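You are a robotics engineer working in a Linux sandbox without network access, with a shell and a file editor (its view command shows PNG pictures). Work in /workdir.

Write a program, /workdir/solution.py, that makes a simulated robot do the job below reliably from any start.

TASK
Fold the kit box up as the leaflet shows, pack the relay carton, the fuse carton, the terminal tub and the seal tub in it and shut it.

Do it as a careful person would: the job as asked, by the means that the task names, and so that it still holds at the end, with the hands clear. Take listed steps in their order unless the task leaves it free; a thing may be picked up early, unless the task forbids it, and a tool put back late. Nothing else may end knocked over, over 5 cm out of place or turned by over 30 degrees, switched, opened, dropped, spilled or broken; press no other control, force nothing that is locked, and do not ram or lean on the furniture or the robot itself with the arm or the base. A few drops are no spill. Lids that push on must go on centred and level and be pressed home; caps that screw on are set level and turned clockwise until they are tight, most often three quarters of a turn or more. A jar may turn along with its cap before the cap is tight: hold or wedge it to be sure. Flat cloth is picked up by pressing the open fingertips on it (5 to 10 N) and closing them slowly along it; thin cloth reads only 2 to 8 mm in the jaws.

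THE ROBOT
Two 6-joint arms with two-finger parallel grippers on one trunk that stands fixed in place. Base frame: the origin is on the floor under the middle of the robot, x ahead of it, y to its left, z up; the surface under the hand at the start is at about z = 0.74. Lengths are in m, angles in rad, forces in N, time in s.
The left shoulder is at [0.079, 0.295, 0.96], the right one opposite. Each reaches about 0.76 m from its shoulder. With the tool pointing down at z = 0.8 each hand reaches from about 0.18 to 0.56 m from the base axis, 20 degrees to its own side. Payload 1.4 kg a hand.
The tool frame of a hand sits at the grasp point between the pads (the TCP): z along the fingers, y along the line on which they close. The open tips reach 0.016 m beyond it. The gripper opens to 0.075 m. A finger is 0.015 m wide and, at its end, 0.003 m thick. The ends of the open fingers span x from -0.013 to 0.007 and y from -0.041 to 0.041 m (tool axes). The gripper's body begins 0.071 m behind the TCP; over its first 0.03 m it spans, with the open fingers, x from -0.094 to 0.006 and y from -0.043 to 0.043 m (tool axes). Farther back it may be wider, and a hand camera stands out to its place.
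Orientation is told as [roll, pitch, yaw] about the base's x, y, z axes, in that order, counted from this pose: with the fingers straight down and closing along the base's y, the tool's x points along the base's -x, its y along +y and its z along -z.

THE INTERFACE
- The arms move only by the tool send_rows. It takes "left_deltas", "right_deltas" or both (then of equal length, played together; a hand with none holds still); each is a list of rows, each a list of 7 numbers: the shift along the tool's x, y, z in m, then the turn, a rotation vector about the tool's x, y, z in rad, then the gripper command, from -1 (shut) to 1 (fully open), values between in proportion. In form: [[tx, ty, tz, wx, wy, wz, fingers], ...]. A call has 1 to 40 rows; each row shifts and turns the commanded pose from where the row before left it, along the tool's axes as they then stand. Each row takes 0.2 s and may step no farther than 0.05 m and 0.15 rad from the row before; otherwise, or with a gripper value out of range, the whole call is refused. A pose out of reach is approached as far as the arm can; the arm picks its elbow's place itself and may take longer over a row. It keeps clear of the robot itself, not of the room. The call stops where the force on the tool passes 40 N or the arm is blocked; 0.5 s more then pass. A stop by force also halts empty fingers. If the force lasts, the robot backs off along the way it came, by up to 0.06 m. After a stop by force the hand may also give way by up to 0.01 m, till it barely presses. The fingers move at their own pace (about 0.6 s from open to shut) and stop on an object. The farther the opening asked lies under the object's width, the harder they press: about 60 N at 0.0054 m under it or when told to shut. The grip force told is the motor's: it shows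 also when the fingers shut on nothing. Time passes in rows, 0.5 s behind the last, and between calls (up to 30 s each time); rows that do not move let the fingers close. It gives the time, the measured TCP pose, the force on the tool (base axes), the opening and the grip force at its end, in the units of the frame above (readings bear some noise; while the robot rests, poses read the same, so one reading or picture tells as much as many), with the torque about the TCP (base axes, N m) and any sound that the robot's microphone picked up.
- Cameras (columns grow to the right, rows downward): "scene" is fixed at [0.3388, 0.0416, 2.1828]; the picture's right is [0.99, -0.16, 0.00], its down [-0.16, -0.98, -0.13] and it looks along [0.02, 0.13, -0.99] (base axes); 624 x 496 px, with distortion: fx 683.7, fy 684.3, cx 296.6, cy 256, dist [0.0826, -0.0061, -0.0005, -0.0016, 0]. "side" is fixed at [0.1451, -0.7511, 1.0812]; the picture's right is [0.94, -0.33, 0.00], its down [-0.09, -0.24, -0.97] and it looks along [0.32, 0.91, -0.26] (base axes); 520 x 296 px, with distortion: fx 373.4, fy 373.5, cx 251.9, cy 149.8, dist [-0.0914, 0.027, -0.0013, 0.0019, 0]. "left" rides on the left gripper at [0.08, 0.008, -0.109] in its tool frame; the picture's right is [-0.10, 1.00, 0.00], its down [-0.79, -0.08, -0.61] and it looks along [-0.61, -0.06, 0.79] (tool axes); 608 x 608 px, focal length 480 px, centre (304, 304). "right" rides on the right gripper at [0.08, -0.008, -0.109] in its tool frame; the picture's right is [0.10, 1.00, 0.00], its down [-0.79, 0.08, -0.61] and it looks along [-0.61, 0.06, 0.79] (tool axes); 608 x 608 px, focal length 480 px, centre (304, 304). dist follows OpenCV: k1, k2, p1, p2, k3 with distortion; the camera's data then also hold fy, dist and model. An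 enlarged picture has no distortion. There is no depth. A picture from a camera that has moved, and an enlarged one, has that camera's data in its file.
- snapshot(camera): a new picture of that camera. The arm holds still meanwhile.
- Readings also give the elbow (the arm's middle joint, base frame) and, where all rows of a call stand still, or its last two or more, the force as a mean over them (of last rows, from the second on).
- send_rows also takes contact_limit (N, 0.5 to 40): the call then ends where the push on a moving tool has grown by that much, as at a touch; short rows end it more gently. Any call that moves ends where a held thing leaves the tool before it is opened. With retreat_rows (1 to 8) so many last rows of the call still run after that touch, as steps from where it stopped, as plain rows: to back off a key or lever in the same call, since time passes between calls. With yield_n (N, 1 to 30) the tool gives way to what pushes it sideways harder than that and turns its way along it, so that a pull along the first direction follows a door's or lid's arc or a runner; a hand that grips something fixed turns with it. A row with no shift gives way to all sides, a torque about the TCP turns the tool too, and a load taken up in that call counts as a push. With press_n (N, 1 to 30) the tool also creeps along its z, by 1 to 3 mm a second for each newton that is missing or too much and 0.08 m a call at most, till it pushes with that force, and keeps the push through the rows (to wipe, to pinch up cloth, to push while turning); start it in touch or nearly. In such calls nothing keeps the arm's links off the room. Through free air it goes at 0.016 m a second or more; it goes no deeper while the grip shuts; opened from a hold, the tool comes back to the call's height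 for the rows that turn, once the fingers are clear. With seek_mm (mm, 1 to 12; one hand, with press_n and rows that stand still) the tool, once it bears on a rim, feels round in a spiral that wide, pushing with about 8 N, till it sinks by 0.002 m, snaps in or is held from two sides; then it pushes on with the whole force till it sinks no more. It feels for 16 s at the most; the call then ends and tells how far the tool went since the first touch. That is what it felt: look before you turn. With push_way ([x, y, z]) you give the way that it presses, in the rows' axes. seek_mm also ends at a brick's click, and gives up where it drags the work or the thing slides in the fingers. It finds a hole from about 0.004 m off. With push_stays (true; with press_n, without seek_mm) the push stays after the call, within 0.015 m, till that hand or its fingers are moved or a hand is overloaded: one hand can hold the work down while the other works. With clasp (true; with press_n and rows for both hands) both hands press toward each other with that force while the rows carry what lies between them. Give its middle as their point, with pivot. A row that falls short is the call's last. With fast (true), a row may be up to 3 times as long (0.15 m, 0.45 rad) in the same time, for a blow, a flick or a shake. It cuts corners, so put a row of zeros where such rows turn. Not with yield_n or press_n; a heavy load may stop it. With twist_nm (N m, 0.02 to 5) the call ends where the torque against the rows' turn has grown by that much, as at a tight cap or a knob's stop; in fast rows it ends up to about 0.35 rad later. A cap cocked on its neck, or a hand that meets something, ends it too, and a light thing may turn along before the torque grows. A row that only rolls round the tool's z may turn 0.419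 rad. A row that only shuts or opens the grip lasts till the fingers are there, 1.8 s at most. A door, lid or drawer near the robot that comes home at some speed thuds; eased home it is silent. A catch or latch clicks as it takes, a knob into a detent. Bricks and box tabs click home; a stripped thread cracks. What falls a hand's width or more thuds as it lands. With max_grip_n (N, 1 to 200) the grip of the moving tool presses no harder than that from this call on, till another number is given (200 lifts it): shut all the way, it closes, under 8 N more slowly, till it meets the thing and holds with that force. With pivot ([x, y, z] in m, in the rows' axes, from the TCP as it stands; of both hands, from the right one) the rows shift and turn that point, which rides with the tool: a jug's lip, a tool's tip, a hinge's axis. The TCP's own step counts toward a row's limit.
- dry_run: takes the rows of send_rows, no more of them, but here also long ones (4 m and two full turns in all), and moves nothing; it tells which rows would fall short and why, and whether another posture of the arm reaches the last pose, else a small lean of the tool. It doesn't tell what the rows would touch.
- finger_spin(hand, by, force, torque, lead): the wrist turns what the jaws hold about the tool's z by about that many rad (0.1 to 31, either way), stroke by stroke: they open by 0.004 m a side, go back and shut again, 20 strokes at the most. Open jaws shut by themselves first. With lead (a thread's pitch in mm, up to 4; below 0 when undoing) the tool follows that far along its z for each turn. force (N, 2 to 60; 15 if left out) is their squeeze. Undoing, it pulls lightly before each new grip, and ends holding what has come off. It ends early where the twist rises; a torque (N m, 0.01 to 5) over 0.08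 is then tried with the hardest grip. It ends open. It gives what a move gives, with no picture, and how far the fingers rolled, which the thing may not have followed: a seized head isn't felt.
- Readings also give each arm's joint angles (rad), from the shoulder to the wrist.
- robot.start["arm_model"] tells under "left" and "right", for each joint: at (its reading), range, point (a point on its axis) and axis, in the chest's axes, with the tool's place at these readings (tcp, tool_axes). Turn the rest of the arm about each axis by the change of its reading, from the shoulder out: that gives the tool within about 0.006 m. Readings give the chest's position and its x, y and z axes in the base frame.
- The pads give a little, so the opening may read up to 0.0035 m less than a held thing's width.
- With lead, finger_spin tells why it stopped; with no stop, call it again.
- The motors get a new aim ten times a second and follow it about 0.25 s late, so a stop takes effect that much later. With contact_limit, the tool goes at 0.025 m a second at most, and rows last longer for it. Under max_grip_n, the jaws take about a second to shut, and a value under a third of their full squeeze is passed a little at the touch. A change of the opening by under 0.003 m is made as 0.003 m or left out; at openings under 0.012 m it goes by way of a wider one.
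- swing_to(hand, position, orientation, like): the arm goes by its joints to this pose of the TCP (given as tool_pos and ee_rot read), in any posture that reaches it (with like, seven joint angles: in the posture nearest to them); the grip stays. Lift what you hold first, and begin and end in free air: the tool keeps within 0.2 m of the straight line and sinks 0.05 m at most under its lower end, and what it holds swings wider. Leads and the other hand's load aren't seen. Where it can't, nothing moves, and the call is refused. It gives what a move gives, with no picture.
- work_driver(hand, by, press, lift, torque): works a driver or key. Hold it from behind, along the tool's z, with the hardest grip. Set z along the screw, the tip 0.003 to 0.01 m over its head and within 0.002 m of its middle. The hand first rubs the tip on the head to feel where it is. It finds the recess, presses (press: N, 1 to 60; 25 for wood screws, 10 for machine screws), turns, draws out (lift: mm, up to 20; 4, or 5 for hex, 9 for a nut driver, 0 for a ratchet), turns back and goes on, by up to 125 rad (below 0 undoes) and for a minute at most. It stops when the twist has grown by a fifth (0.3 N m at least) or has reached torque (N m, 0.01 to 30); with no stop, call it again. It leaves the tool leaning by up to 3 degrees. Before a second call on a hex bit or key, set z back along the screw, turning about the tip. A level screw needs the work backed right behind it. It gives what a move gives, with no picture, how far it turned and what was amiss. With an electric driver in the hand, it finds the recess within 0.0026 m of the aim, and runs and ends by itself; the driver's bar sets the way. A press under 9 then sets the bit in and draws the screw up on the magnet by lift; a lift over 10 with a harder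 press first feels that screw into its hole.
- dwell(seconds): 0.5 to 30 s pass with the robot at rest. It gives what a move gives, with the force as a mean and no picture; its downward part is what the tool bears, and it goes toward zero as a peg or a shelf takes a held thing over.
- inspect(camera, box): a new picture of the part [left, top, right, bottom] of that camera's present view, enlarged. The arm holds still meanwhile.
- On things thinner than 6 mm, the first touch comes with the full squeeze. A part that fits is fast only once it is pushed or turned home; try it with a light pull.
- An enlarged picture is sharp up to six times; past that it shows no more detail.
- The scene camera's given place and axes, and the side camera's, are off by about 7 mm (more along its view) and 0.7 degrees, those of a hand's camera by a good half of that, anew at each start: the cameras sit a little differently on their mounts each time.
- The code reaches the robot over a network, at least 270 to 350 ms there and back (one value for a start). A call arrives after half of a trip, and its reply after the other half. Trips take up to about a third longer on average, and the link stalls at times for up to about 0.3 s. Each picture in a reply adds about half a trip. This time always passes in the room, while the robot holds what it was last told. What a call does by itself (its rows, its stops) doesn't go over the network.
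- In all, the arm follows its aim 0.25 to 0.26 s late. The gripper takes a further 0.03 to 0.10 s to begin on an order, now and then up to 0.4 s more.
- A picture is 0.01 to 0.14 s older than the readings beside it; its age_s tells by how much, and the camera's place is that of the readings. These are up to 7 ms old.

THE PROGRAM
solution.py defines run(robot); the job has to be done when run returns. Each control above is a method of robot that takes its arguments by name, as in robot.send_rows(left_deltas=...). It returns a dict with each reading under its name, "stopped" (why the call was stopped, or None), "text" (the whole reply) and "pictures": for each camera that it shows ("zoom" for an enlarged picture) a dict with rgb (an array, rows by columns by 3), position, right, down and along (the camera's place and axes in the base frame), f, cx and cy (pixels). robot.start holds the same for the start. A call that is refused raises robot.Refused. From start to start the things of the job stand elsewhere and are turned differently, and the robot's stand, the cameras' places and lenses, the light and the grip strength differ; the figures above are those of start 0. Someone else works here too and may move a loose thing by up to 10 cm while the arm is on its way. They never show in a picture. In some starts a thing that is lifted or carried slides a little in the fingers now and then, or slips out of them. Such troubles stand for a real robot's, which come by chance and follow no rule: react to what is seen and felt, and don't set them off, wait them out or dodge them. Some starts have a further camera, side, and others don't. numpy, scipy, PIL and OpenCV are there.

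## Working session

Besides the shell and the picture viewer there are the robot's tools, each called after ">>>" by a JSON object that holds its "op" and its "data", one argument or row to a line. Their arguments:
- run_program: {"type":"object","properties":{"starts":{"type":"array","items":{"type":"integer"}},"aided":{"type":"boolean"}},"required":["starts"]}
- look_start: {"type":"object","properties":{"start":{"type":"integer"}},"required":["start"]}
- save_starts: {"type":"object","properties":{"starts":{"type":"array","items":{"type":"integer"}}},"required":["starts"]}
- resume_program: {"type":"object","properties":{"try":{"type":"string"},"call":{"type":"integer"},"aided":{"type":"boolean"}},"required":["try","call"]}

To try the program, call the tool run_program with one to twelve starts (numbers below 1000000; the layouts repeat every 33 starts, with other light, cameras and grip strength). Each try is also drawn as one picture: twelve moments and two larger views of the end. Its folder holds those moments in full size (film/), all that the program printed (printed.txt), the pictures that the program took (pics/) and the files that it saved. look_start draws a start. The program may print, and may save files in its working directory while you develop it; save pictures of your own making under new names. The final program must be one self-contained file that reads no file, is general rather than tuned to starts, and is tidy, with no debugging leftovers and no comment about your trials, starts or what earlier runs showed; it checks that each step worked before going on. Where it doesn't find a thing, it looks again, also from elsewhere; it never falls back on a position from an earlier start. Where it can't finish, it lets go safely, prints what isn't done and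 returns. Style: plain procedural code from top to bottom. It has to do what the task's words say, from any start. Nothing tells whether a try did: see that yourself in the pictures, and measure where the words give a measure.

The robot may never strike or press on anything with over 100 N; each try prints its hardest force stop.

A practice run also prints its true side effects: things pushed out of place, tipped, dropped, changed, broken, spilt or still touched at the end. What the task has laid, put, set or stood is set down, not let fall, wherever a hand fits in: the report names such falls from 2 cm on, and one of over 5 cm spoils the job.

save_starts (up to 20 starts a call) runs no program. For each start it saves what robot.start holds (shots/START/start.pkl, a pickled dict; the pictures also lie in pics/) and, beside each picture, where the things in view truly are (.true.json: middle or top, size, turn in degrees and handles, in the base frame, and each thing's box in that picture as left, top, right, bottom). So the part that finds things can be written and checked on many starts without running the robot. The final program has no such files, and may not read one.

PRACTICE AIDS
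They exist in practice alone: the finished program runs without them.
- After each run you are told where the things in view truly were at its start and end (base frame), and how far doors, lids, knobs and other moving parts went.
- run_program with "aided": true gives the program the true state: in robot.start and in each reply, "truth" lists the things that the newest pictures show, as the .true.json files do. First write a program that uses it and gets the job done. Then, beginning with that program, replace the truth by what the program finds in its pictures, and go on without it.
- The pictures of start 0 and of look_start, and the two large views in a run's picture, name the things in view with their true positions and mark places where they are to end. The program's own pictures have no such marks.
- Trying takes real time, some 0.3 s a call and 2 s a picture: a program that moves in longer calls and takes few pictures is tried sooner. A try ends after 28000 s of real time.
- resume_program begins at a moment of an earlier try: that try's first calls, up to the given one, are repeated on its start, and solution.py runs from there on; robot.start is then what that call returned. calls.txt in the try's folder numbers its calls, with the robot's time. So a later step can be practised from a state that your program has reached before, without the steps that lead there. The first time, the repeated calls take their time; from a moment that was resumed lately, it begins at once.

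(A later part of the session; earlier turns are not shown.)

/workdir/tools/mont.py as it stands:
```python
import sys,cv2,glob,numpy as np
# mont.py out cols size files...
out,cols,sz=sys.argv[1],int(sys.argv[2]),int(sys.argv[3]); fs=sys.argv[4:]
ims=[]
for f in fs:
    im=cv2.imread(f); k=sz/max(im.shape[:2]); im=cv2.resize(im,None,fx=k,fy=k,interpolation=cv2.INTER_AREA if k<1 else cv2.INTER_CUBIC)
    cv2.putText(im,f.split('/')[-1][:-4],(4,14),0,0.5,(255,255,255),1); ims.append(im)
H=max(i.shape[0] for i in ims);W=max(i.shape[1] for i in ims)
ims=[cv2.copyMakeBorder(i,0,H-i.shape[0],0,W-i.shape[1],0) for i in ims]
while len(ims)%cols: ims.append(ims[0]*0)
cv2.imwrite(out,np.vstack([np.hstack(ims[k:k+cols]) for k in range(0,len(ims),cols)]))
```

```bash
cd /workdir; cat dev/moves.py; grep -n "" runs/091_start120/log.txt | sed -n '/CHECKPOINT.*make_ready/,/turning the right ears/p' | cut -c1-230 | head -60
```

```text
import core
from core import *
from steps import *
from items import *

# ---------------------------------------------------------------- bringing the box where the arms can work on it

VIEWS = [  # place of the fingertips (mm) and stance from which a hand's camera looks at the blank
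    ((60, 30, 130), (-60, -30, 15)), ((60, 40, 90), (-100, 0, 25)), ((60, 10, 110), (-10, -90, 10)),
    ((100, 20, 50), (-80, 0, 35)), ((40, 60, 60), (-50, -60, 15))]
PLACES = {  # for each part of the job, places for the box (x, y, yaw), from the one that the arms reach best
    'sides': [(0.437, -0.025, -92), (0.435, -0.04, -94), (0.4, -0.07, -98), (0.385, -0.12, -101), (0.33, -0.2, -110)],
    'front': [(0.437, -0.025, -92), (0.435, -0.04, -94), (0.435, -0.11, -95), (0.43, -0.17, -99)],
    'lid': [(0.385, 0, -92), (0.37, -0.06, -95), (0.34, -0.12, -95), (0.32, -0.18, -95)],
    'wings': [(0.385, 0, -92), (0.37, -0.04, -95), (0.33, -0.06, -90), (0.3, -0.1, -90)],
}
BLANK = RIM_POINT[::5]
TAKEN_UP = {  # points that the box and the hands reach on the leaflet's side
    'sides': np.vstack([BLANK, [-0.17, 0.18, 0.085]]), 'front': BLANK, 'lid': BLANK,
    'wings': np.array([(x, 0.135, 0.05) for x in np.linspace(-0.34, 0.1, 20)])}
MIDDLE = frame(p=(0, 0.055, 0))
GRIPS = [  # two points of the blank's edge (mm) with their outward bearings, and the force that squeezes them
    (((129.3, 45), 0), ((-129.3, 45), 180), 7), (((129.3, 50), 0), ((-129.3, -25), 180), 7),
    (((129.3, -25), 0), ((-129.3, 50), 180), 7), (((0, 267.3), 90), ((0, -156.2), -90), 5),
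    (((50, 267.3), 90), ((-48, -159.2), -90), 5), (((-50, 267.3), 90), ((48, -159.2), -90), 5)]
TURNING_SPOTS = [(0.41, -0.03), (0.41, -0.12), (0.45, -0.06)]
Hold = collections.namedtuple('Hold', 'point outward along tilt')


def calibrate(hand, count):
    """Look at the flat blank from several sides, to learn where the hand and its camera truly are."""
    middle = box_place() @ MIDDLE
    upright = place_of(min(middle[0, 3] - 0.055, 0.43), np.clip(middle[1, 3], -0.2, 0.2), -90)
    seen = 0
    for k, (place, stance) in enumerate(VIEWS * 2):
        M = upright @ inv(box_place()) @ step(hand, place, stance).pose
        while joint_room(hand, M) < 0.25 and np.linalg.norm((M[:3, 3] - SHOULDER[hand])[:2]) > 0.33:
            M = shifted(M, 0.01 * unit((SHOULDER[hand] - M[:3, 3]) * [1, 1, 0]))
        while stand_gaps(hand_points(M, 75)).min() < 0.05:
            M = shifted(M, [-0.01, 0, 0])
        if joint_room(hand, M) < 0.1 or room_gap(hand_points(M, 75)) < 0.03:
            continue
        travel(hand, Step(M, 75), speed=0.22)
        if not S.calibrated[hand]:
            absorb_fingertips(hand, take(hand))
        if look(hand):
            seen, S.calibrated[hand] = seen + 1, S.calibrated[hand] or seen > 0
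        elif k % 2:
            withdraw(hand)
            locate()
        if seen == count:
            return withdraw(hand)
    raise Unfinished("the %s hand's camera could not make out the blank" % hand)


def locate(*doubtful, earlier=None):
    """Find the box from above and read these folds afresh; if need be, search the bench for it, also as folded earlier."""
    box_may_have_moved(0.006, 0.04)
    if look('scene', *doubtful):
        return
    withdraw(*HANDS)
    x, P = S.x.copy(), S.P.copy()
    for turn in (30, 60, 180):
        for folds in [x[FOLDS]] if earlier is None else [x[FOLDS], earlier]:
            S.x, S.P = x.copy(), P.copy()
            S.x[FOLDS] = folds
            search_box(turn)
            if look('scene', *doubtful):
                return
    raise Unfinished('the box could not be made out')


def outline_gap(B):
    """How far the flat blank would be from the leaflet's stand at this place."""
    return stand_gaps(apply(B, BLANK)).min()


def best_place(part):
    """The place for a part of the job that the arms reach best, on the bench and clear of the leaflet."""
    for A, B in zip(PLACES[part], PLACES[part][1:]):
        for x, y, yaw in np.linspace(A, B, 8):
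            x = max(x, S.edge + (0.07 if part == 'wings' else 0.075))
            if part in ('sides', 'front') and x > 0.42 and 0.142 < x - S.edge < 0.178:
                x = S.edge + (0.142 if S.edge > 0.278 else 0.178)
            place = place_of(x, y, yaw)
            if stand_gaps(apply(place, TAKEN_UP[part])).min() > 0.018:
                return place
    return place


def is_at(place, far=0.012, angle=4):
    return all(np.less(apart(box_place(), place), (far, angle * DEG)))


def way_through(*corners):
    """Places of the flat blank as its middle goes through these corners (x, y, yaw), giving way to the leaflet's stand."""
    way, least = [box_place()], min(0.015, outline_gap(box_place()))
    for A, B in zip(corners, corners[1:]):
        count = int(max(np.linalg.norm(np.subtract(A, B)[:2]) / 0.015, abs(A[2] - B[2]) / 6)) + 1
        for corner in np.linspace(A, B, count + 1)[1:]:
            M = place_of(*corner) @ inv(MIDDLE)
            while outline_gap(M) < least:
                M = shifted(M, S.stand[:3, :3] @ [-0.002, -0.003, 0])
            way.append(M)
    return way


def on_edge(hold, out=0, z=0, force=(0, 0, 0)):
    """The outer finger's pad at a point of the blank's edge."""
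    outward, aside = (np.array([cos(b), sin(b), 0]) for b in (hold.outward, hold.along))
    lean = 11 * outward + hold.tilt * aside
    stance = hold.along, np.arctan2(lean[1], lean[0]) / DEG, np.linalg.norm(lean)
    return step('right', np.r_[hold.point, z + 6 * sin(hold.tilt)] + out * outward, stance, 36, hold.outward, force)


def longest_hold(hand, point, outward, way):
    """For how many places of a way a hand can keep its pad on this point of the edge, and how it holds it then."""
    along = min((outward - 90, outward + 90), key=lambda b: cos(b + yaw_of(way[0])))
    best = 0, None
    for hold in (Hold(point, outward, along, tilt) for tilt in (0, 14, 28)):
        held, count = inv(box_place()) @ on_edge(hold).pose, 0
        for B in way:
            if joint_room(hand, shifted(B @ held, 0.03 * UP)) < 0.15 or room_gap(hand_points(B @ held, 36)) < 0.02:
                break
            count += 1
        if count > best[0] and apply(way[0], np.r_[point, 0] * MM)[0] > S.edge + 0.02:
            best = count, hold
    return best


def best_grip(way):
    """The holds with which the two hands get farthest along a way: how many places, the holds and the squeeze."""
    best = 1, None, 0
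    for one, other, squeeze in GRIPS:
        for edges in ((one, other), (other, one)):
            count, holds = len(way), {}
            for hand, edge in zip(HANDS, edges):
                if count > best[0]:
                    count, holds[hand] = longest_hold(hand, *edge, way[:count])
            if count > best[0]:
                best = count, holds, squeeze
    return best


def carries_needed(way):
    count = best_grip(way)[0]
    return np.inf if count == 1 else 1 if count == len(way) else 1 + carries_needed(way[count - 1:])


def way_to(place):
    """The way to a place that takes the fewest carries: straight there, or with the blank turned about where there is room."""
    A, B = ((*(M @ MIDDLE)[:2, 3], yaw_of(M)) for M in (box_place(), place))
    turn = wrap((B[2] - A[2]) * DEG) / DEG
    options = []
    for yaw in A[2] + np.array([turn, turn - 360 * np.sign(turn)][:1 + (abs(turn) > 120)]):
        for corners in [[]] + [[(x, y, A[2]), (x, y, yaw)] for x, y in TURNING_SPOTS if x > S.edge + 0.08]:
            way = way_through(A, *corners, (*B[:2], yaw))
            options.append((carries_needed(way) + len(way) / 25, way))
            if options[0][0] < 3:
                return way
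    cost, way = min(options, key=lambda option: option[0])
    if np.isinf(cost):
        raise Unfinished('the blank could not be brought within reach')
    return way


def carry_blank(way):
    """Squeeze the flat blank between a finger of each hand and carry it along a way as far as they can."""
    count, holds, squeeze = best_grip(way)
    core.trace('carry %d of %d %s' % (count, len(way), list(map(tuple, holds.values()))))  #dev

    def both(*steps):
        paths = {}
        for hand in HANDS:
            inward = unit(np.r_[np.subtract(holds[OTHER[hand]].point, holds[hand].point), 0])
            paths[hand] = [on_edge(holds[hand], out, z, push * inward - down * UP) for out, z, push, down in steps]
        return paths
    for hand in HANDS:
        travel(hand, *both((10, 55, 0, 0), (10, 30, 0, 0))[hand])
        look_before(hand)
    follow(both((5, 12, 0, 0), (4, 6, 0, 0)), 0.05)
    settle(HANDS, 0.0015, 2)
    follow(both((4, 0, 0, 0), (4, 0, 0, 5)), 0.03)
    follow(both((4, 0, squeeze / 2, 5), (3, 0, squeeze, 5), (2, 0, squeeze, 2)), 0.02, rest=2)
    if max(map(astray, HANDS)) < 0.025:
        paths = both((0, 0, squeeze, 0), (0, 10, squeeze, 0))
        for B in way[1:count]:
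            put_estimate(B)
            for hand, path in both((0, 10, squeeze, 0)).items():
                paths[hand] += path
        follow(paths, 0.05, 0.25)
    if max(map(astray, HANDS)) < 0.025:
        settle(HANDS, 0.004, 2)
        follow(both((0, 1, squeeze, 0), (0, 1, 0, 0), (10, 2, 0, 0)), 0.04)
    follow(both((12, 45, 0, 0)))
    box_may_have_moved(0.01, 0.06)


def lay_out():
    """Bring the flat blank to its place for folding, with the other things out of the way."""
    for _ in range(12):
        places = [best_place(part) for part in PLACES]
        there = is_at(places[0])
        way = [box_place()] if there else way_to(places[0])
        make_room(way + places)
        locate()
        if not is_at(way[0]):
            continue
        if there:
            return
        try:
            carry_blank(way)
        except Lost:
            release(*HANDS)
        withdraw(*HANDS)
        locate()
    raise Unfinished('the blank could not be brought within reach')


def move_by_wall(place):
    """Pinch a side wall and draw the box to a place."""
    hand = 'right' if min(S.x[1], place[1, 3]) < -0.03 else 'left'
    take_wall(hand)
    follow({hand: [on_wall(hand, 30, 0)]}, 0.05)
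    shift_box(hand, place)
    follow({hand: [on_wall(hand, 23, 0)]}, 0.05)
    set_grip(hand, 30)
    follow({hand: [on_wall(hand, 85, 30)]})
130:[140] CHECKPOINT make_ready call 140 clock 249.9 real 295
131:[140] BEGIN raising the right wall  |  (380 -144 742 y-103 t0) t250 real 295
132:[141] hold_floor L[-35.3  -1.2  18.8] e[-1.3 -1.2  0.8] F[-2 -5  1] w0 |  (380 -144 742 y-103 t0)
133:[142] look left True fit 0.89 n348 r6 c0 [-0.4  0.8  0.6] box [ 368.3 -142. ] -102.7 (380 -144 742 y-103 t0) 
134:[143] hold_floor L[-37.1  -7.6  -3.2] e[-3.1 -7.6 -6.2] F[ 1  2 23] w0 |  (380 -144 741 y-103 t0)
135:[144] prise_side R[119.6  -0.4   9.7] e[ 0.5 -0.4 -1.2] F[1 1 2] w36 |  (380 -144 741 y-103 t0)
136:[145] look right True fit 0.90 n362 r6 c0 [-0.8 -1.3  0.9] box [ 368.5 -142.2] -102.7 (380 -144 741 y-103 t0) 
137:[146] prise_side R[107.   -2.3   2.3] e[-4.1 -2.3  0.4] F[16 -4  6] w37 |  (380 -144 741 y-103 t0)
138:[147] prise_side R[123.8  -1.5   9.1] e[-0.3 -1.5 -1.8] F[0 0 2] w36 | rside=22 (380 -144 741 y-103 t0)
139:[148] look right True fit 0.87 n274 r5 c0 [ 0.2 -0.5  0.1] box [ 368.5 -142.2] -102.7 (380 -144 741 y-103 t0) rside=21/22
140:[149] push_side R[103.1   2.7   9.9] e[-9.6  2.7  2.2] F[5 1 6] w36 | rside=20 (380 -144 741 y-103 t0)
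141:[150] push_side R[44.   0.8 23. ] e[3.2 0.8 2.1] F[ 6 -1 10] w36 | rside=139 rfe=-9 rbe=-9 (380 -144 741 y-103 t0)
142:[151] wait  | rside=144 rfe=-22 rbe=-22 (380 -143 741 y-103 t0) t300 real 387
143:[152] push_side R[91.1  0.3 72.7] e[ 0.4  0.3 -1.9] F[ 0 -1 -1] w36 | rside=86 rfe=-9 rbe=-9 (380 -143 741 y-102 t0)
144:[153] lift_hand L[-34.7   0.9  85.2] e[-0.6  1.1  0.2] F[ 1  0 -2] w0 | rside=86 rfe=-9 rbe=-9 (380 -143 742 y-102 t0)
145:[154] travel L[-174.4    1.9   83. ] e[-4.4  1.9 -2. ] F[2 6 0] w0 | rside=86 rfe=-9 rbe=-9 (380 -143 742 y-102 t0)
146:[155] lift_hand R[91.4  0.6 84.1] e[ 0.8  0.6 -0.9] F[ 0  0 -2] w36 | rside=86 rfe=-9 rbe=-9 (380 -143 742 y-102 t0)
147:[156] travel R[171.9  -0.   83.1] e[ 1.9 -0.  -1.9] F[-1  0  0] w0 | rside=86 rfe=-9 rbe=-9 (380 -143 742 y-102 t0)
148:[157] look scene True fit 0.90 n622 r19 c14 box [ 368.7 -141.3] -102.5 (380 -143 742 y-102 t0) rside=86/86 rfe=-10/-9 rbe=-9/-9
149:[157] BEGIN raising the left wall  | rside=86 rfe=-9 rbe=-9 (380 -143 742 y-102 t0) t312 real 402
150:[158] hold_floor R[35.  -1.9 15.9] e[ 1.  -1.9 -2.1] F[0 1 3] w0 | rside=86 rfe=-9 rbe=-9 (380 -143 742 y-102 t0)
151:[159] look right True fit 0.84 n575 r5 c0 [0.7 0.4 0.1] box [ 368.3 -141.1] -102.5 (380 -143 742 y-102 t0) rside=86/86 rfe=-10/-9 rbe=-8/-9
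152:[160] hold_floor R[36.2 -2.8  1.2] e[ 2.2 -2.8 -1.8] F[ 1  1 24] w0 | rside=86 rfe=-9 rbe=-9 (380 -143 741 y-102 t0)
153:[161] prise_side L[-119.8   -1.    12.6] e[-0.7 -1.   1.7] F[-2 -2  1] w36 | rside=86 rfe=-9 rbe=-9 (380 -143 741 y-102 t0)
154:[162] look left True fit 0.93 n338 r7 c0 [-0.3  0.2  0.2] box [ 368.2 -141.1] -102.5 (380 -143 741 y-102 t0) rside=86/86 rfe=-10/-9 rbe=-8/-9
155:[163] prise_side L[-104.6   -2.2    3.7] e[ 6.5 -2.2  1.8] F[-14  -3   6] w37 | rside=86 rfe=-9 rbe=-9 (380 -143 741 y-103 t0)
156:[164] prise_side L[-126.5   -1.2   12. ] e[-2.4 -1.2  1.1] F[1 0 1] w36 | rside=86 lside=8 rfe=-9 rbe=-9 (380 -143 741 y-103 t0)
157:[165] look left True fit 0.89 n315 r5 c0 [ 1.  -1.   0.1] box [ 368.3 -141.1] -102.5 (380 -143 741 y-103 t0) rside=86/86 lside=7/8 rfe=-10/-9 rbe=-8/-9
158:[166] push_side L[-107.6   -0.3   10.3] e[ 5.1 -0.3  2.7] F[-7  0  4] w37 | rside=86 lside=6 rfe=-9 rbe=-9 (380 -143 741 y-103 t0)
159:[167] push_side L[-18.6  23.4  51.8] e[22.1 23.4 30.9] F[-4  0 15] w36 | rside=86 lside=142 rfe=-9 lfe=-13 rbe=-9 lbe=-13 (380 -144 741 y-103 t0)
160:[168] STOPPED stopped (left hand): the force on the tool passed its limit at 40 N (the readings are from after the stop); the commanded pose is now the measured one
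161:[168] TEXT ['stopped (left hand): the force on the tool passed its limit at 40 N (the readings are from after the stop); the commanded pose is now the measured one']
162:[168] wait  | rside=86 lside=143 rfe=-9 lfe=-21 rbe=-9 lbe=-22 (380 -144 741 y-103 t0) t340 real 446
163:[169] push_side L[-99.9  18.  113. ] e[-9.3 18.  38.3] F[4 5 1] w36 | rside=86 lside=80 rfe=-9 lfe=-10 rbe=-9 lbe=-10 (380 -144 741 y-103 t0)
164:[170] lift_hand L[-100.6   10.3  119. ] e[-10.   10.3  34. ] F[0 3 0] w36 | rside=86 lside=80 rfe=-9 lfe=-10 rbe=-9 lbe=-10 (380 -144 741 y-103 t0)
165:[171] travel L[-183.1   10.5  116.2] e[-13.1  10.5  31.2] F[2 5 0] w0 | rside=86 lside=80 rfe=-9 lfe=-10 rbe=-9 lbe=-10 (380 -144 741 y-103 t0)
166:[172] lift_hand R[ 21.9  27.6 138.4] e[-12.1  27.6  53.4] F[ 0 -1 -2] w0 | rside=86 lside=80 rfe=-9 lfe=-10 rbe=-9 lbe=-10 (380 -144 742 y-103 t0)
167:[173] travel R[155.5  28.2 114.9] e[-14.5  28.2  29.9] F[-1 -3  0] w0 | rside=86 lside=80 rfe=-9 lfe=-10 rbe=-9 lbe=-10 (380 -144 742 y-103 t0)
168:[174] look scene True fit 0.91 n611 r19 c0 box [ 368.3 -141.8] -102.6 (380 -144 742 y-103 t0) rside=86/86 lside=79/80 rfe=-10/-9 lfe=-10/-10 rbe=-9/-9 lbe=-9/-10
169:[174] BEGIN turning the left ears in  | rside=86 lside=80 rfe=-9 lfe=-10 rbe=-9 lbe=-10 (380 -144 742 y-103 t0) t351 real 461
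170:[175] hold_floor R[ 4.1 27.  75.1] e[-29.9  27.   57.1] F[1 0 1] w0 | rside=86 lside=80 rfe=-9 lfe=-10 rbe=-9 lbe=-10 (380 -144 742 y-103 t0)
171:[176] look right True fit 0.82 n209 r5 c0 [ 0.9  0.3 -1.2] box [ 368.6 -141.5] -102.6 (380 -144 742 y-103 t0) rside=86/86 lside=79/80 rfe=-10/-9 lfe=-10/-10 rbe=-9/-9 lbe=-10/-10
172:[177] hold_floor R[29.5  8.8 13.9] e[-4.5  8.8 10.9] F[2 0 2] w0 | rside=86 lside=80 rfe=-9 lfe=-10 rbe=-9 lbe=-10 (380 -144 742 y-103 t0)
173:[178] turn_ear L[-100.6  105.2   65.1] e[-9.7 11.7 39.9] F[1 0 1] w46 | rside=86 lside=80 rfe=-9 rbe=-9 lbe=-10 (380 -144 742 y-103 t0)
174:[179] look left True fit 0.88 n345 r6 c0 [-0.7  0.2  0.8] box [ 368.5 -141.7] -102.6 (380 -144 742 y-103 t0) rside=86/86 lside=79/80 rfe=-10/-9 lfe=-10/? rbe=-9/-9 lbe=-10/-10
175:[180] turn_ear L[-52.3  47.5  56.8] e[-15.1   4.8  28.1] F[ 3  5 -1] w46 | rside=86 lside=80 rfe=-9 lfe=-10 rbe=-9 lbe=-10 (380 -144 742 y-103 t0)
176:[181] wait  | rside=86 lside=80 rfe=-9 lfe=-10 rbe=-9 lbe=-10 (380 -144 742 y-103 t0) t377 real 483
177:[182] turn_ear L[-50.   95.5 112.7] e[-13.2  13.4  36.6] F[ 2  1 -1] w46 | rside=86 lside=80 rfe=-9 rbe=-9 lbe=-10 (380 -144 742 y-103 t0)
178:[183] turn_ear L[-118.4  -81.5   50.5] e[-7.8 11.8 28.5] F[ 0 -1  2] w0 | rside=86 lside=80 rfe=-9 lfe=-10 rbe=-9 lbe=-10 (380 -144 742 y-103 t0)
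179:[184] look left True fit 0.83 n313 r6 c0 [-0.4  1.  -0.6] box [ 368.4 -141.6] -102.7 (380 -144 742 y-103 t0) rside=86/86 lside=79/80 rfe=-10/-9 lfe=-10/-10 rbe=-9/-9 lbe=82/-10
180:[185] turn_ear L[-73.6 -23.   55.7] e[-14.4  20.6  33.7] F[-2 -4  0] w0 | rside=86 lside=80 rfe=-9 lfe=-10 rbe=-9 lbe=-10 (380 -144 742 y-103 t0)
181:[186] wait  | rside=86 lside=80 rfe=-9 lfe=-10 rbe=-9 lbe=-10 (380 -144 742 y-103 t0) t406 real 506
182:[187] turn_ear L[-67.9 -71.7 101.2] e[-8.7 11.1 29.2] F[-2 -2 -3] w0 | rside=86 lside=80 rfe=-9 lfe=-10 rbe=-9 lbe=-10 (380 -144 742 y-103 t0)
183:[188] lift_hand L[-67.5 -72.1 115.6] e[-8.3 10.7 30.6] F[ 1  3 -1] w0 | rside=86 lside=80 rfe=-9 lfe=-10 rbe=-9 lbe=-10 (380 -144 742 y-103 t0)
184:[189] travel L[-182.8   10.7  117.9] e[-12.8  10.7  32.9] F[-1 -6  0] w0 | rside=86 lside=80 rfe=-9 lfe=-10 rbe=-9 lbe=-10 (380 -144 742 y-103 t0)
185:[190] lift_hand R[ 19.8  25.1 138.9] e[-14.2  24.8  53.9] F[-1  1 -2] w0 | rside=86 lside=80 rfe=-9 lfe=-10 rbe=-9 lbe=-10 (380 -144 742 y-103 t0)
186:[191] turn_ears R[ 59.6  23.4 146.4] e[-10.4  23.4  46.4] F[-1  2  0] w75 | rside=86 lside=80 rfe=-9 lfe=-10 rbe=-9 lbe=-10 (380 -144 742 y-103 t0)
187:[192] look right True fit 0.88 n434 r40 c0 [-0.2  0.3  0.1] box [ 367.9 -142.3] -102.6 (380 -144 742 y-103 t0) rside=86/86 lside=82/80 rfe=-10/-9 lfe=-10/-10 rbe=-9/-9 lbe=-9/-10
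188:[193] lift_hand L[-180.9   11.2  116.5] e[-10.   10.7  31.5] F[0 0 2] w0 | rside=86 lside=80 rfe=-9 lfe=-10 rbe=-9 lbe=-10 (380 -144 742 y-103 t0)
189:[194] travel L[-179.9    9.1  115.2] e[-9.9  9.1 30.2] F[-1  2  0] w0 | rside=86 lside=80 rfe=-9 lfe=-10 rbe=-9 lbe=-10 (380 -144 742 y-103 t0)
```

```bash
cd /workdir; grep -n "^def " dev/core.py | tr '\n' ' '; echo; sed -n '/^def note/,/^def joint_room/p' dev/core.py
```

```text
36:def sin(degrees): 40:def cos(degrees): 44:def rx(a): 49:def ry(a): 54:def rz(a): 59:def rotmat(v): 63:def rotvec(R): 67:def frame(R=np.eye(3), p=(0, 0, 0)): 73:def inv(M): 77:def apply(M, p): 81:def shifted(M, d): 85:def between(A, B, s): 90:def apart(A, B): 94:def unit(v): 98:def wrap(a): 117:def links(hand, q): 131:def fk(hand, q): 135:def ik(hand, M): 149:def push_torques(hand, q, force): 155:def weight_torques(hand, q): 166:def mirrored(outline): 170:def both_halves(outline): 210:def panel_frames(B, angles): 219:def rim_points(step): 235:def rim_in_room(F): 239:def within(outline, xy): 246:def first_hit(F, eye, X): 273:def start_estimate(): 285:def box_pose(x=None): 290:def fold(name): 294:def expect(name, degrees, doubt): 301:def box_may_have_moved(shift, turn): 306:def joint_errors(e, hand, q, slack): 311:def mount(e): 315:def tool(hand, x=None): 321:def tip(hand): 326:def joints_for(hand, M, slack=np.zeros(6)): 333:def camera_pose(camera, picture, x): 342:def camera_on_tool(side): 351:def camera_jacobian(camera, picture, x): 363:def project(picture, C, X): 375:def fuse(H, residual): 385:def hues(camera, picture): 401:def gripper_parts(width): 415:def hands_mask(camera, picture, C): 429:def sample(image, points): 433:def card_mask(red, blue, light): 437:def bench_mask(red, blue, light): 441:def on_box(picture, C, mask): 450:def card_edges(camera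, picture, C): 470:def outline_in_view(picture, C, F): 488:def edge_rows(picture, C, F, X, panel, n, J_camera): 499:def match_view(camera, picture, edges, x, reaches): 528:def absorb(camera, picture, wary=1): 550:def take(camera): 556:def take_close(centre, radius): 574:def plan_view(camera, picture, image): 580:def free_spots(camera, picture): 587:def survey(picture): 609:def stand_gaps(points): 615:def evidence(camera, picture): 630:def contradiction(x, eye, ends, card, area): 637:def guess_folds(names, sights): 648:def look(camera, *doubtful): 665:def look_before(hand): 671:def search_box(turn): 692:def absorb_fingertips(hand, picture): 724:def told_pose(reply, hand): 728:def note(reply): 747:def begin(robot): 761:def play(aims, rest=0, **options): 804:def anchor(hand): 817:def present(hand): 821:def follow(paths, speed=0.15, turn=0.6, rest=1, **options): 850:def astray(hand): 855:def settle(hands, tolerance, rounds): 870:def set_grip(hand, width, **options): 875:def attitude(camera, lean_to=0.0, lean=0.0): 881:def place_of(x, y, yaw): 885:def yaw_of(place): 889:def box_place(): 893:def at(x, y, z, R): 898:def hand_points(M, width): 905:def room_gap(points): 911:def joint_room(hand, M): 917:def travel(hand, *goals, speed=0.18): 930:def withdraw(*hands): 943:def release(*hands): 958:def look_out(hand, point): 
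def note(reply):
    """Take over the readings of a reply."""
    if 'left_tool_pos' not in reply:
        return
    S.now = reply
    S.heard += reply.get('heard') or ''
    for hand in HANDS:
        q = ik(hand, told_pose(reply, hand))
        moved = q - S.q[hand]
        S.q[hand] = q
        S.slack[hand] = np.clip(S.slack[hand] + moved / PLAY, -1, 1)
        keep = np.exp(-abs(moved).sum() / 0.5)
        i = np.arange(len(S.x))[ARM[hand]][WANDER]
        S.x[i] *= keep
        S.P[i, :] *= keep
        S.P[:, i] *= keep
        S.P[i, i] += (1 - keep ** 2) * WANDER_SIGMA ** 2


def begin(robot):
    S.robot, S.now, S.scene = robot, robot.start, robot.start['pictures']['scene']
    S.rng, S.cast, S.heard = np.random.default_rng(0), {}, ''
    S.items, S.stand, S.edge = {}, frame(p=(9, 0, TABLE)), 0
    S.calibrated = {hand: False for hand in HANDS}
    S.aim = {hand: told_pose(robot.start, hand) for hand in HANDS}
    S.q = {hand: ik(hand, S.aim[hand]) for hand in HANDS}
    S.slack = {hand: np.zeros(6) for hand in HANDS}
    S.goal, S.width, S.adrift = {}, {hand: 75 for hand in HANDS}, set()
    start_estimate()
    for camera in ('scene', *HANDS):
        hues(camera, robot.start['pictures'][camera])


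def play(aims, rest=0, **options):
    """Send each hand through its list of (commanded tool pose, opening)."""
    tracks = {hand: [] for hand in aims}
    count = max(len(steps) for steps in aims.values())
    steps = {hand: [(S.aim[hand], 0)] + aims[hand] + aims[hand][-1:] * (count - len(aims[hand])) for hand in aims}
    for k in range(count):
        gaps = [apart(steps[hand][k][0], steps[hand][k + 1][0]) for hand in aims]
        n = int(max(max(d / 0.048, a / 0.14) for d, a in gaps)) + 1
        for hand in aims:
            (A, _), (B, width) = steps[hand][k:k + 2]
            tracks[hand] += [(between(A, B, (i + 1) / n), width) for i in range(n)]
    tracks = {hand: track + track[-1:] * rest for hand, track in tracks.items()}
    for first in range(0, len(next(iter(tracks.values()))), 40):
        rows = {}
        for hand, track in tracks.items():
            rows[hand + '_deltas'] = []
            for M, width in track[first:first + 40]:
                D = inv(S.aim[hand]) @ M
                rows[hand + '_deltas'].append([float(v) for v in (*D[:3, 3], *rotvec(D[:3, :3]), width / 37.5 - 1)])
                S.aim[hand], S.width[hand] = M, width
        reply = S.robot.send_rows(**rows, **options)
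        note(reply)
        for hand, track in tracks.items():
            lag = ik(hand, S.aim[hand]) - S.q[hand]
            way = np.array([ik(hand, M) for M, _ in track[first:first + 40]])
            S.slack[hand] = np.where(np.ptp(way, axis=0) > 0.03, np.clip(lag / FRICTION_LAG * 2, -1, 1), S.slack[hand])
        stopped = reply['stopped'] or ''
        left_over = {hand: [(S.aim[hand], S.width[hand])] for hand in HANDS}
        for hand in HANDS:
            if stopped or hand + ' hand out of reach' in reply['text']:
                S.aim[hand] = told_pose(reply, hand)
                S.adrift.add(hand)
        if 'left the tool' in stopped:
            row = first + int(re.search(r'row (\d+)', stopped).group(1))
            left_over.update({hand: track[row - 1:] for hand, track in tracks.items()})
            return play(left_over, **options)
        if stopped or 'out of reach' in reply['text']:
            S.goal = {hand: goal for hand, goal in S.goal.items() if hand not in aims and not stopped}
            if stopped:
                raise Lost(stopped)
            return


def anchor(hand):
    """A stop leaves the commanded pose in doubt; in free air, command it afresh."""
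    if hand in S.adrift:
        R, position = S.aim[hand][:3, :3], S.aim[hand][:3, 3]
        with contextlib.suppress(S.robot.Refused):
            note(S.robot.swing_to(hand=hand, position=position.tolist(), like=S.now[hand + '_joint angles'],
                                  orientation=Rotation.from_matrix(R @ DOWN).as_euler('xyz').tolist()))
            S.adrift.remove(hand)


Step = collections.namedtuple('Step', 'pose width force', defaults=[np.zeros(3)])


def present(hand):
    return S.goal.get(hand, Step(tip(hand), S.width[hand]))


def follow(paths, speed=0.15, turn=0.6, rest=1, **options):
    """Lead the fingertips along straight lines through the given steps, making up for the joints' friction and give."""
    count = max(len(path) for path in paths.values())
    corners = {hand: [present(hand)] + path + path[-1:] * (count - len(path)) for hand, path in paths.items()}
    dense = {hand: [] for hand in paths}
    for k in range(count):
        seconds = 0
        for A, B in (c[k:k + 2] for c in corners.values()):
            far, angle = apart(A.pose, B.pose)
            seconds = max(seconds, far / speed, angle / turn, np.linalg.norm(B.force - A.force) / 20,
                          abs(B.width - A.width) / 100)
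        n = int(seconds / 0.2) + 1
        for hand, c in corners.items():
            A, B = c[k:k + 2]
            dense[hand] += [Step(between(A.pose, B.pose, s), A.width + s * (B.width - A.width), A.force + s * (B.force - A.force))
                            for s in np.arange(1, n + 1) / n]
    aims = {}
    for hand, path in dense.items():
        before, lead, aims[hand] = joints_for(hand, corners[hand][0].pose), S.slack[hand].copy(), []
        for step in path:
            q = joints_for(hand, step.pose)
            lead = np.clip(lead + (q - before) / 0.002, -1, 1)
            give = push_torques(hand, q, step.force) / STIFFNESS
            aims[hand].append((fk(hand, q + give + lead * (FRICTION_LAG + S.x[ARM[hand]][SLACK])), np.clip(step.width, 0, 75)))
            before = q
        S.goal[hand] = path[-1]
    play(aims, rest, **options)


def astray(hand):
    """How far the fingertips are from their goal."""
    return apart(tip(hand), present(hand).pose)[0]


def settle(hands, tolerance, rounds):
    """Nudge the joints until the fingertips rest at their goals."""
    for _ in range(rounds):
        aims = {}
        for hand in hands:
            if astray(hand) > tolerance:
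                need = joints_for(hand, present(hand).pose, S.slack[hand]) - S.q[hand]
                lag = ik(hand, S.aim[hand]) - S.q[hand]
                way = np.sign(need)
                unstick = np.clip(0.8 * FRICTION_LAG - way * lag, 0, 1.6 * FRICTION_LAG) + (1 - way * S.slack[hand]) * S.x[ARM[hand]][SLACK]
                aims[hand] = [(fk(hand, S.q[hand] + lag + need + way * unstick * (abs(need) > 0.0015)), S.width[hand])]
        if aims:
            play(aims, 1)


def set_grip(hand, width, **options):
    S.goal[hand] = present(hand)._replace(width=width)
    play({hand: [(S.aim[hand], width)]}, **options)


def attitude(camera, lean_to=0.0, lean=0.0):
    """Fingers down with the hand camera towards one bearing, then the hand leant towards another (degrees)."""
    axis = np.array([-np.sin(lean_to * DEG), np.cos(lean_to * DEG), 0])
    return rotmat(axis * lean * DEG) @ rz((camera - 180) * DEG) @ DOWN


def place_of(x, y, yaw):
    return frame(rz(yaw * DEG), [x, y, TABLE])


def yaw_of(place):
    return np.arctan2(place[1, 0], place[0, 0]) / DEG


def box_place():
    return place_of(S.x[0], S.x[1], S.x[5] / DEG)


def at(x, y, z, R):
    """A fingertip pose over the box: mm in the box's axes, z above the bench."""
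    return box_place() @ frame(R, np.array([x, y, z]) * MM)


def hand_points(M, width):
    """Points spread over the gripper with its fingertips at M."""
    shares = np.array([0, 0.25, 0.5])[:, None, None, None]
    lumps = [(part[None] + shares * (part[:, None] - part[None])).reshape(-1, 3) for part in gripper_parts(width * MM)]
    return apply(M @ inv(TIP), np.vstack(lumps))


def room_gap(points):
    """How far these points stay from the leaflet's stand and from the robot's body."""
    body = np.hypot(np.maximum(points[:, 0] - 0.16, 0), np.maximum(points[:, 2] - 0.87, 0))
    return min(stand_gaps(points).min(), body.min())


def joint_room(hand, M):
```

```bash
cd /workdir; cat tools/stretch.py; cat dev/fake.py | head -80; sed -n '/^def joint_room/,$p' dev/core.py
```

```text
# stretch.py prefix limit: calls that end with an arm nearly straight
import pickle,glob,re,sys,collections
for d in sorted(glob.glob('/workdir/runs/%s*'%sys.argv[1])):
    name={}
    for l in open(d+'/log.txt'):
        m=re.match(r'\[(\d+)\] ([a-z_]+) ',l)
        if m and m.group(2) not in('look','travel','settle','wait'): name[int(m.group(1))]=m.group(2)
    out=collections.OrderedDict(); f=open(d+'/lag.pkl','rb')
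    try:
        while True:
            k,aim,q,r=pickle.load(f)
            for h in q:
                if q[h][2]<float(sys.argv[2]):
                    n=next((name[j] for j in range(k,k+9) if j in name),'?'); key=h[0]+':'+n
                    out[key]=min(out.get(key,(0,0)),(round(q[h][2],2),k))
    except EOFError: pass
    print(d.split('_')[-1],' '.join('%s %.2f@%d'%(k,*v) for k,v in out.items()))
"""offline rehearsal: replaces follow/look by geometric checks"""
import sys,core,clash
from core import *
np.set_printoptions(precision=0,suppress=True,linewidth=190)
F=types.SimpleNamespace(rows=[],verbose=True,gaps=True,ignore=set())
def setup(x=0.41,y=0.0,yaw=-90):
    start_estimate(); S.x[26:]=0; S.x[0],S.x[1],S.x[5]=x,y,yaw*DEG
    S.goal={'left':Step(frame(DOWN,[.3,.4,.9]),75),'right':Step(frame(DOWN,[.3,-.4,.9]),75)}; S.width={h:75 for h in HANDS}
    S.slack={h:np.zeros(6) for h in HANDS}; F.rows=[]; S.adrift=set()
    S.robot=types.SimpleNamespace(dwell=lambda **k:{}); S.now={h+'_gripper_width':0.003 for h in HANDS}
def card_gap(A,N,skip=(),r=None):
    r=np.where(np.isin(N,('fore','wrist','nose')),0.032,0)
    Fr=panel_frames(box_pose(),S.x[FOLDS]); best=(9,'','')
    for i,o in enumerate(OUTLINES):
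        if NAMES[i] in skip or (abs(Fr[i][2,2])>0.999 and apply(Fr[i],[*o[0],0])[2]<TABLE+.005): continue
        L=apply(inv(Fr[i]),A); k=np.nonzero((abs(L[:,2])<0.05)&(L[:,:2]>o.min(0)-.05).all(1)&(L[:,:2]<o.max(0)+.05).all(1))[0]
        if not len(k): continue
        L=L[k]; d=np.where(within(o,L[:,:2]),abs(L[:,2]),cKDTree(RIM_POINT[RIM_PANEL==i]).query(L)[0])-CARD/2-r[k]; j=d.argmin(); best=min(best,(d[j],N[k[j]],NAMES[i]))
    return best
def follow(paths,speed=0,turn=0,rest=1,**o):
    n=max(map(len,paths.values())); jm=(9,);gp=(9,);mx=(9,);mz=(9,);cg=(9,'','',0)
    for k in range(n):
        new={h:p[min(k,len(p)-1)] for h,p in paths.items()}
        far=max(apart(S.goal[h].pose,v.pose)[0] for h,v in new.items())
        for s in ((0.33,.66,1) if far>0.04 else (1,)):
            M={h:between(S.goal[h].pose,new[h].pose,s) if h in new else S.goal[h].pose for h in HANDS}; q={h:ik(h,M[h]@inv(TIP)) for h in HANDS}
            W={h:S.goal[h].width+s*(new[h].width-S.goal[h].width) if h in new else S.goal[h].width for h in HANDS}
            for h in new:
                bad=apart(fk(h,q[h]),M[h]@inv(TIP))[0]; qq=q[h]+push_torques(h,q[h],new[h].force)/STIFFNESS
                m=np.minimum(qq-Q_LOW,Q_HIGH-qq); m[2]=min(m[2],qq[2]+1.33-0.25); jm=min(jm,(m.min()-bad*10,h[0]+str(m.argmin()+1),k))
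                if F.gaps:
                    A,N,r=clash.arm(h,q[h],W[h]); i=(A[:,0]-r+9*(A[:,2]-r>0.885)).argmin(); mx=min(mx,(A[i,0]-r[i],N[i]))
                    i=(A[:,2]+9*(N=='finger')).argmin(); mz=min(mz,(A[i,2]-TABLE,N[i]))
                    cg=min(cg,(*card_gap(A,N,F.ignore),k))
            if F.gaps:
                gp=min(gp,(*clash.gap(q['left'],W['left'],q['right'],W['right']),k))
                f={h:S.goal[h].force+s*(new.get(h,S.goal[h]).force-S.goal[h].force) for h in HANDS}
                if max(np.linalg.norm(v) for v in f.values())>1:
                    c={h:q[h]+push_torques(h,q[h],f[h])/STIFFNESS for h in HANDS}; g=clash.gap(c['left'],W['left'],c['right'],W['right']); gp=min(gp,(g[0],'CMD '+g[1],g[2],k))
        for h in new: S.goal[h]=new[h]
    name=sys._getframe(1).f_code.co_name; F.rows.append((name,jm,gp,mx,mz,cg))
    if F.verbose: line(name+' '+'+'.join(h[0] for h in paths),jm,gp,mx,mz,cg)
def line(name,jm,gp,mx,mz,cg):
    print('%-14s j %.2f %s@%d'%(name,*jm),*(['gap %.0f %s/%s@%d'%(gp[0]*1000,*gp[1:]),'x %.0f %s'%(mx[0]*1000,mx[1]),'z %.0f %s'%(mz[0]*1000,mz[1]),'card %.0f %s/%s@%d'%(cg[0]*1000,*cg[1:]) if cg[0]<0.03 else ''] if F.gaps else []))
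def summary():
    out={}
    for name,*r in F.rows: out[name]=[min(a,b) for a,b in zip(r,out.get(name,r))]
    for name,r in out.items(): line(name,*r)
def folds(**k):
    for n,a in k.items(): expect(n,a,1)
def ears(): folds(rside=72,lside=72,rfe=82,lfe=82,rbe=82,lbe=82)
def tray(): folds(rside=90,lside=90,rfe=90,lfe=90,rbe=82,lbe=82,front=90,top=90,inner=90)
core.follow=follow; core.look=lambda *a,**k:True; core.settle=lambda *a,**k:0; core.tip=lambda h:S.goal[h].pose; core.note=lambda r:None
def set_grip(h,w,**k): S.goal[h]=S.goal[h]._replace(width=w)
core.set_grip=set_grip
core.trace=lambda t:None; core.look_before=lambda h:None
import steps
from steps import *
def clear(h,st,skip=()):
    q=ik(h,st.pose@inv(TIP)); A,N,r=clash.arm(h,q,st.width); return card_gap(A,N,skip)
def jm(h,st):
    M=st.pose@inv(TIP); q=ik(h,M); m=np.minimum(q-Q_LOW,Q_HIGH-q); m[2]=min(m[2],q[2]+1.33-0.25); return m.min()-10*apart(fk(h,q),M)[0],m.argmin()+1
def low(h,st):
    q=ik(h,st.pose@inv(TIP)); A,N,r=clash.arm(h,q,st.width); return (A[:,2]+9*(N=='finger')).min()-TABLE,(A[:,0]-r+9*(A[:,2]-r>0.885)).min()
core.report=lambda *a:None
steps.reached=lambda h:(inv(at(0,0,0,np.eye(3)))@S.goal[h].pose)[:3,3]/MM*[SIGN[h],1,1]
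def ph_sides():
    for h in ('right','left'): raise_side(h); stand_by('left'); stand_by('right')
    for h in HANDS: turn_ears(h); stand_by('left'); stand_by('right')
def ph_front():
    folds(rside=87,lside=87,rfe=88,lfe=88,rbe=88,lbe=88); stand_by('right'); stand_by('left'); F.rows=[]
    hold_floor('right',33,14,18,stance2(-45,33,-6)); prise_front('left'); roll_front('left'); lock_front('left')
def ph_raise(): tray(); stand_by('right'); stand_by('left'); F.rows=[]; raise_lid(box_place())
def ph_wings():
    tray(); folds(back=48,lid=20); S.goal['left']=step('left',(32,-12,3),stance2(20,26,14)); S.goal['right']=step('right',(170,100,100),stance2(-90,52,12)); fold_wings_and_flap()
def ph_shut():
    tray(); folds(back=43,lid=18,rwing=92,lwing=92,flap=70); stand_by('right'); stand_by('left'); F.rows=[]; shut_lid()
PH=dict(sides=ph_sides,front=ph_front,rais=ph_raise,wings=ph_wings,shut=ph_shut)
def joint_room(hand, M):
    """How far (rad) the arm is from its nearest limit with the fingertips at M."""
    q = joints_for(hand, M)
    return min((q - Q_LOW).min(), (Q_HIGH - q).min(), q[2] + 1.05)


def travel(hand, *goals, speed=0.18):
    """Go along straight lines, turning the hand the way round that the wrist allows."""
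    path, before = [], present(hand)
    for goal in goals:
        A, B = joints_for(hand, before.pose), joints_for(hand, goal.pose)
        for s in (1 / 3, 2 / 3) if abs(A - B).max() > 1 else ():
            halfway = frame(fk(hand, A + s * (B - A))[:3, :3], between(before.pose, goal.pose, s)[:3, 3])
            path.append(Step(halfway, before.width + s * (goal.width - before.width)))
        path.append(goal)
        before = goal
    follow({hand: path}, speed, 0.7)


def withdraw(*hands):
    """Take hands back to the robot, out of the way and out of the view from above."""
    for hand in hands:
        goal = frame(attitude(-SIGN[hand] * 110), [0.2, -SIGN[hand] * 0.31, TABLE + 0.18])
        M, width, _ = present(hand)
        raised = shifted(M, UP * max(TABLE + 0.1 - M[2, 3], 0))
        while joint_room(hand, raised) < 0 and apart(raised, M)[0] < 0.12:
            raised = shifted(raised, 0.01 * unit(SHOULDER[hand] - raised[:3, 3]))
        if apart(M, goal)[0] > 0.01:
            travel(hand, Step(raised, width), Step(goal, 75), speed=0.22)
        anchor(hand)


def release(*hands):
    """Take the force off hands, lower what they carry till it rests, open their fingers and back them off a little."""
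    S.goal.clear()
    for hand in hands:
        M, width = tip(hand), S.now[hand + '_gripper_width'] / MM
        if S.width[hand] == 0 and width > 15:
            with contextlib.suppress(Lost):
                follow({hand: [Step(shifted(M, UP * (TABLE + 0.004 - M[2, 3])), 0)]}, contact_limit=10)
        follow({hand: [Step(tip(hand), S.width[hand])]})
    for hand in hands:
        M, width = tip(hand), max(S.now[hand + '_gripper_width'] / MM + 10, 20)
        set_grip(hand, min(width, 75), rest=3, max_grip_n=200)
        follow({hand: [Step(M @ frame(p=(0, 0, -0.035)), width)]}, 0.08)


def look_out(hand, point):
    """A picture of the bench about a point from a hand's camera."""
    out = (point - SHOULDER[hand]) * [1, 1, 0]
    place = SHOULDER[hand] + unit(out) * np.clip(np.linalg.norm(out) - 0.04, 0.2, 0.4)
    M = frame(attitude(np.arctan2(-out[1], -out[0]) / DEG), [place[0], place[1], TABLE + 0.17])
    while stand_gaps(hand_points(M, 75)).min() < 0.04:
        M = shifted(M, -0.01 * unit(out))
    travel(hand, Step(M, 75), speed=0.22)
    return take(hand)
```

```bash
cd /workdir; ls runs/090_start129/ runs/090_start129/pics | tr '\n' ' ' | cut -c1-3000; echo; cat runs/090_start129/printed.txt; grep -n -i "stop" runs/090_start129/calls.txt | cut -c1-220 | head -20
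```

```text
runs/090_start129/: calls.txt film film.png pics printed.txt solution.py  runs/090_start129/pics: 000_left.json 000_left.png 000_right.json 000_right.png 000_scene.json 000_scene.png 000_side.json 000_side.png 004_scene.json 004_scene.png 005_scene.json 005_scene.png 006_zoom.json 006_zoom.png 009_left.json 009_left.png 010_left.json 010_left.png 012_left.json 012_left.png 013_left.json 013_left.png 016_left.json 016_left.png 018_left.json 018_left.png 022_right.json 022_right.png 023_right.json 023_right.png 026_right.json 026_right.png 027_right.json 027_right.png 030_right.json 030_right.png 032_right.json 032_right.png 035_zoom.json 035_zoom.png 036_scene.json 036_scene.png 037_zoom.json 037_zoom.png 038_zoom.json 038_zoom.png 039_zoom.json 039_zoom.png 040_zoom.json 040_zoom.png 041_zoom.json 041_zoom.png 044_right.json 044_right.png 046_zoom.json 046_zoom.png 047_scene.json 047_scene.png 049_left.json 049_left.png 065_zoom.json 065_zoom.png 066_zoom.json 066_zoom.png 067_zoom.json 067_zoom.png 070_right.json 070_right.png 072_zoom.json 072_zoom.png 073_scene.json 073_scene.png 076_right.json 076_right.png 091_zoom.json 091_zoom.png 092_zoom.json 092_zoom.png 093_zoom.json 093_zoom.png 094_zoom.json 094_zoom.png 095_scene.json 095_scene.png 097_right.json 097_right.png 112_zoom.json 112_zoom.png 113_zoom.json 113_zoom.png 114_zoom.json 114_zoom.png 115_zoom.json 115_zoom.png 116_scene.json 116_scene.png 118_left.json 118_left.png 120_zoom.json 120_zoom.png 121_zoom.json 121_zoom.png 122_zoom.json 122_zoom.png 123_zoom.json 123_zoom.png 124_scene.json 124_scene.png 126_left.json 126_left.png 140_zoom.json 140_zoom.png 141_zoom.json 141_zoom.png 142_zoom.json 142_zoom.png 143_zoom.json 143_zoom.png 144_zoom.json 144_zoom.png 147_left.json 147_left.png 149_right.json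 149_right.png 162_zoom.json 162_zoom.png 163_zoom.json 163_zoom.png 164_zoom.json 164_zoom.png 165_zoom.json 165_zoom.png 166_zoom.json 166_zoom.png 167_zoom.json 167_zoom.png 169_left.json 169_left.png 172_left.json 172_left.png 174_left.json 174_left.png 177_right.json 177_right.png 180_right.json 180_right.png 182_right.json 182_right.png 190_left.json 190_left.png 193_right.json 193_right.png 197_right.json 197_right.png 207_zoom.json 207_zoom.png 209_right.json 209_right.png 213_left.json 213_left.png 216_left.json 216_left.png 227_zoom.json 227_zoom.png 229_right.json 229_right.png 232_left.json 232_left.png 239_left.json 239_left.png 248_right.json 248_right.png 253_zoom.json 253_zoom.png 255_left.json 255_left.png 259_right.json 259_right.png 265_right.json 265_right.png 274_left.json 274_left.png 279_zoom.json 279_zoom.png 281_right.json 281_right.png 294_zoom.json 294_zoom.png 296_right.json 296_right.png 312_left.json 312_left.png 317_zoom.json 317_zoom.png 320_right.json 320_right.png 323_left.json 323_left.png 370_zoom.json 370_zoom.png 372_left.json 372_left.png 394_zoom.json 394_zoom.png 396_right.json 396_right.png 408_zoom.json 408_zoom.png 410_left.json 410_left.p

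Stopped: folding the wings and the flap did not work. Not done: folding the wings and the flap, packing the box, shutting the box.
```

```bash
cd /workdir; ls runs/090_start129/pics | grep png | tail -14 | tr '\n' ' '; head -3 runs/090_start129/calls.txt | cut -c1-200; sed -n '395,425p' runs/090_start129/calls.txt | cut -c1-160; python tools/mont.py view/m129.png 3 480 runs/090_start129/pics/{372_left,394_zoom,396_right,408_zoom,410_left,424_left}.png
```

```text
317_zoom.png 320_right.png 323_left.png 370_zoom.png 372_left.png 394_zoom.png 396_right.png 408_zoom.png 410_left.png 422_zoom.png 424_left.png 436_zoom.png 438_left.png 449_zoom.png 1 3.0 s send_rows
2 6.2 s send_rows
3 6.6 s snapshot
395 893.8 s send_rows
396 895.4 s send_rows
397 897.0 s send_rows
398 901.3 s send_rows
399 902.7 s send_rows
400 904.2 s send_rows
401 904.5 s inspect
402 906.4 s send_rows
403 907.6 s send_rows
404 909.5 s send_rows
405 911.2 s send_rows
406 913.0 s send_rows
407 914.7 s send_rows
408 917.9 s send_rows
409 921.4 s send_rows
```

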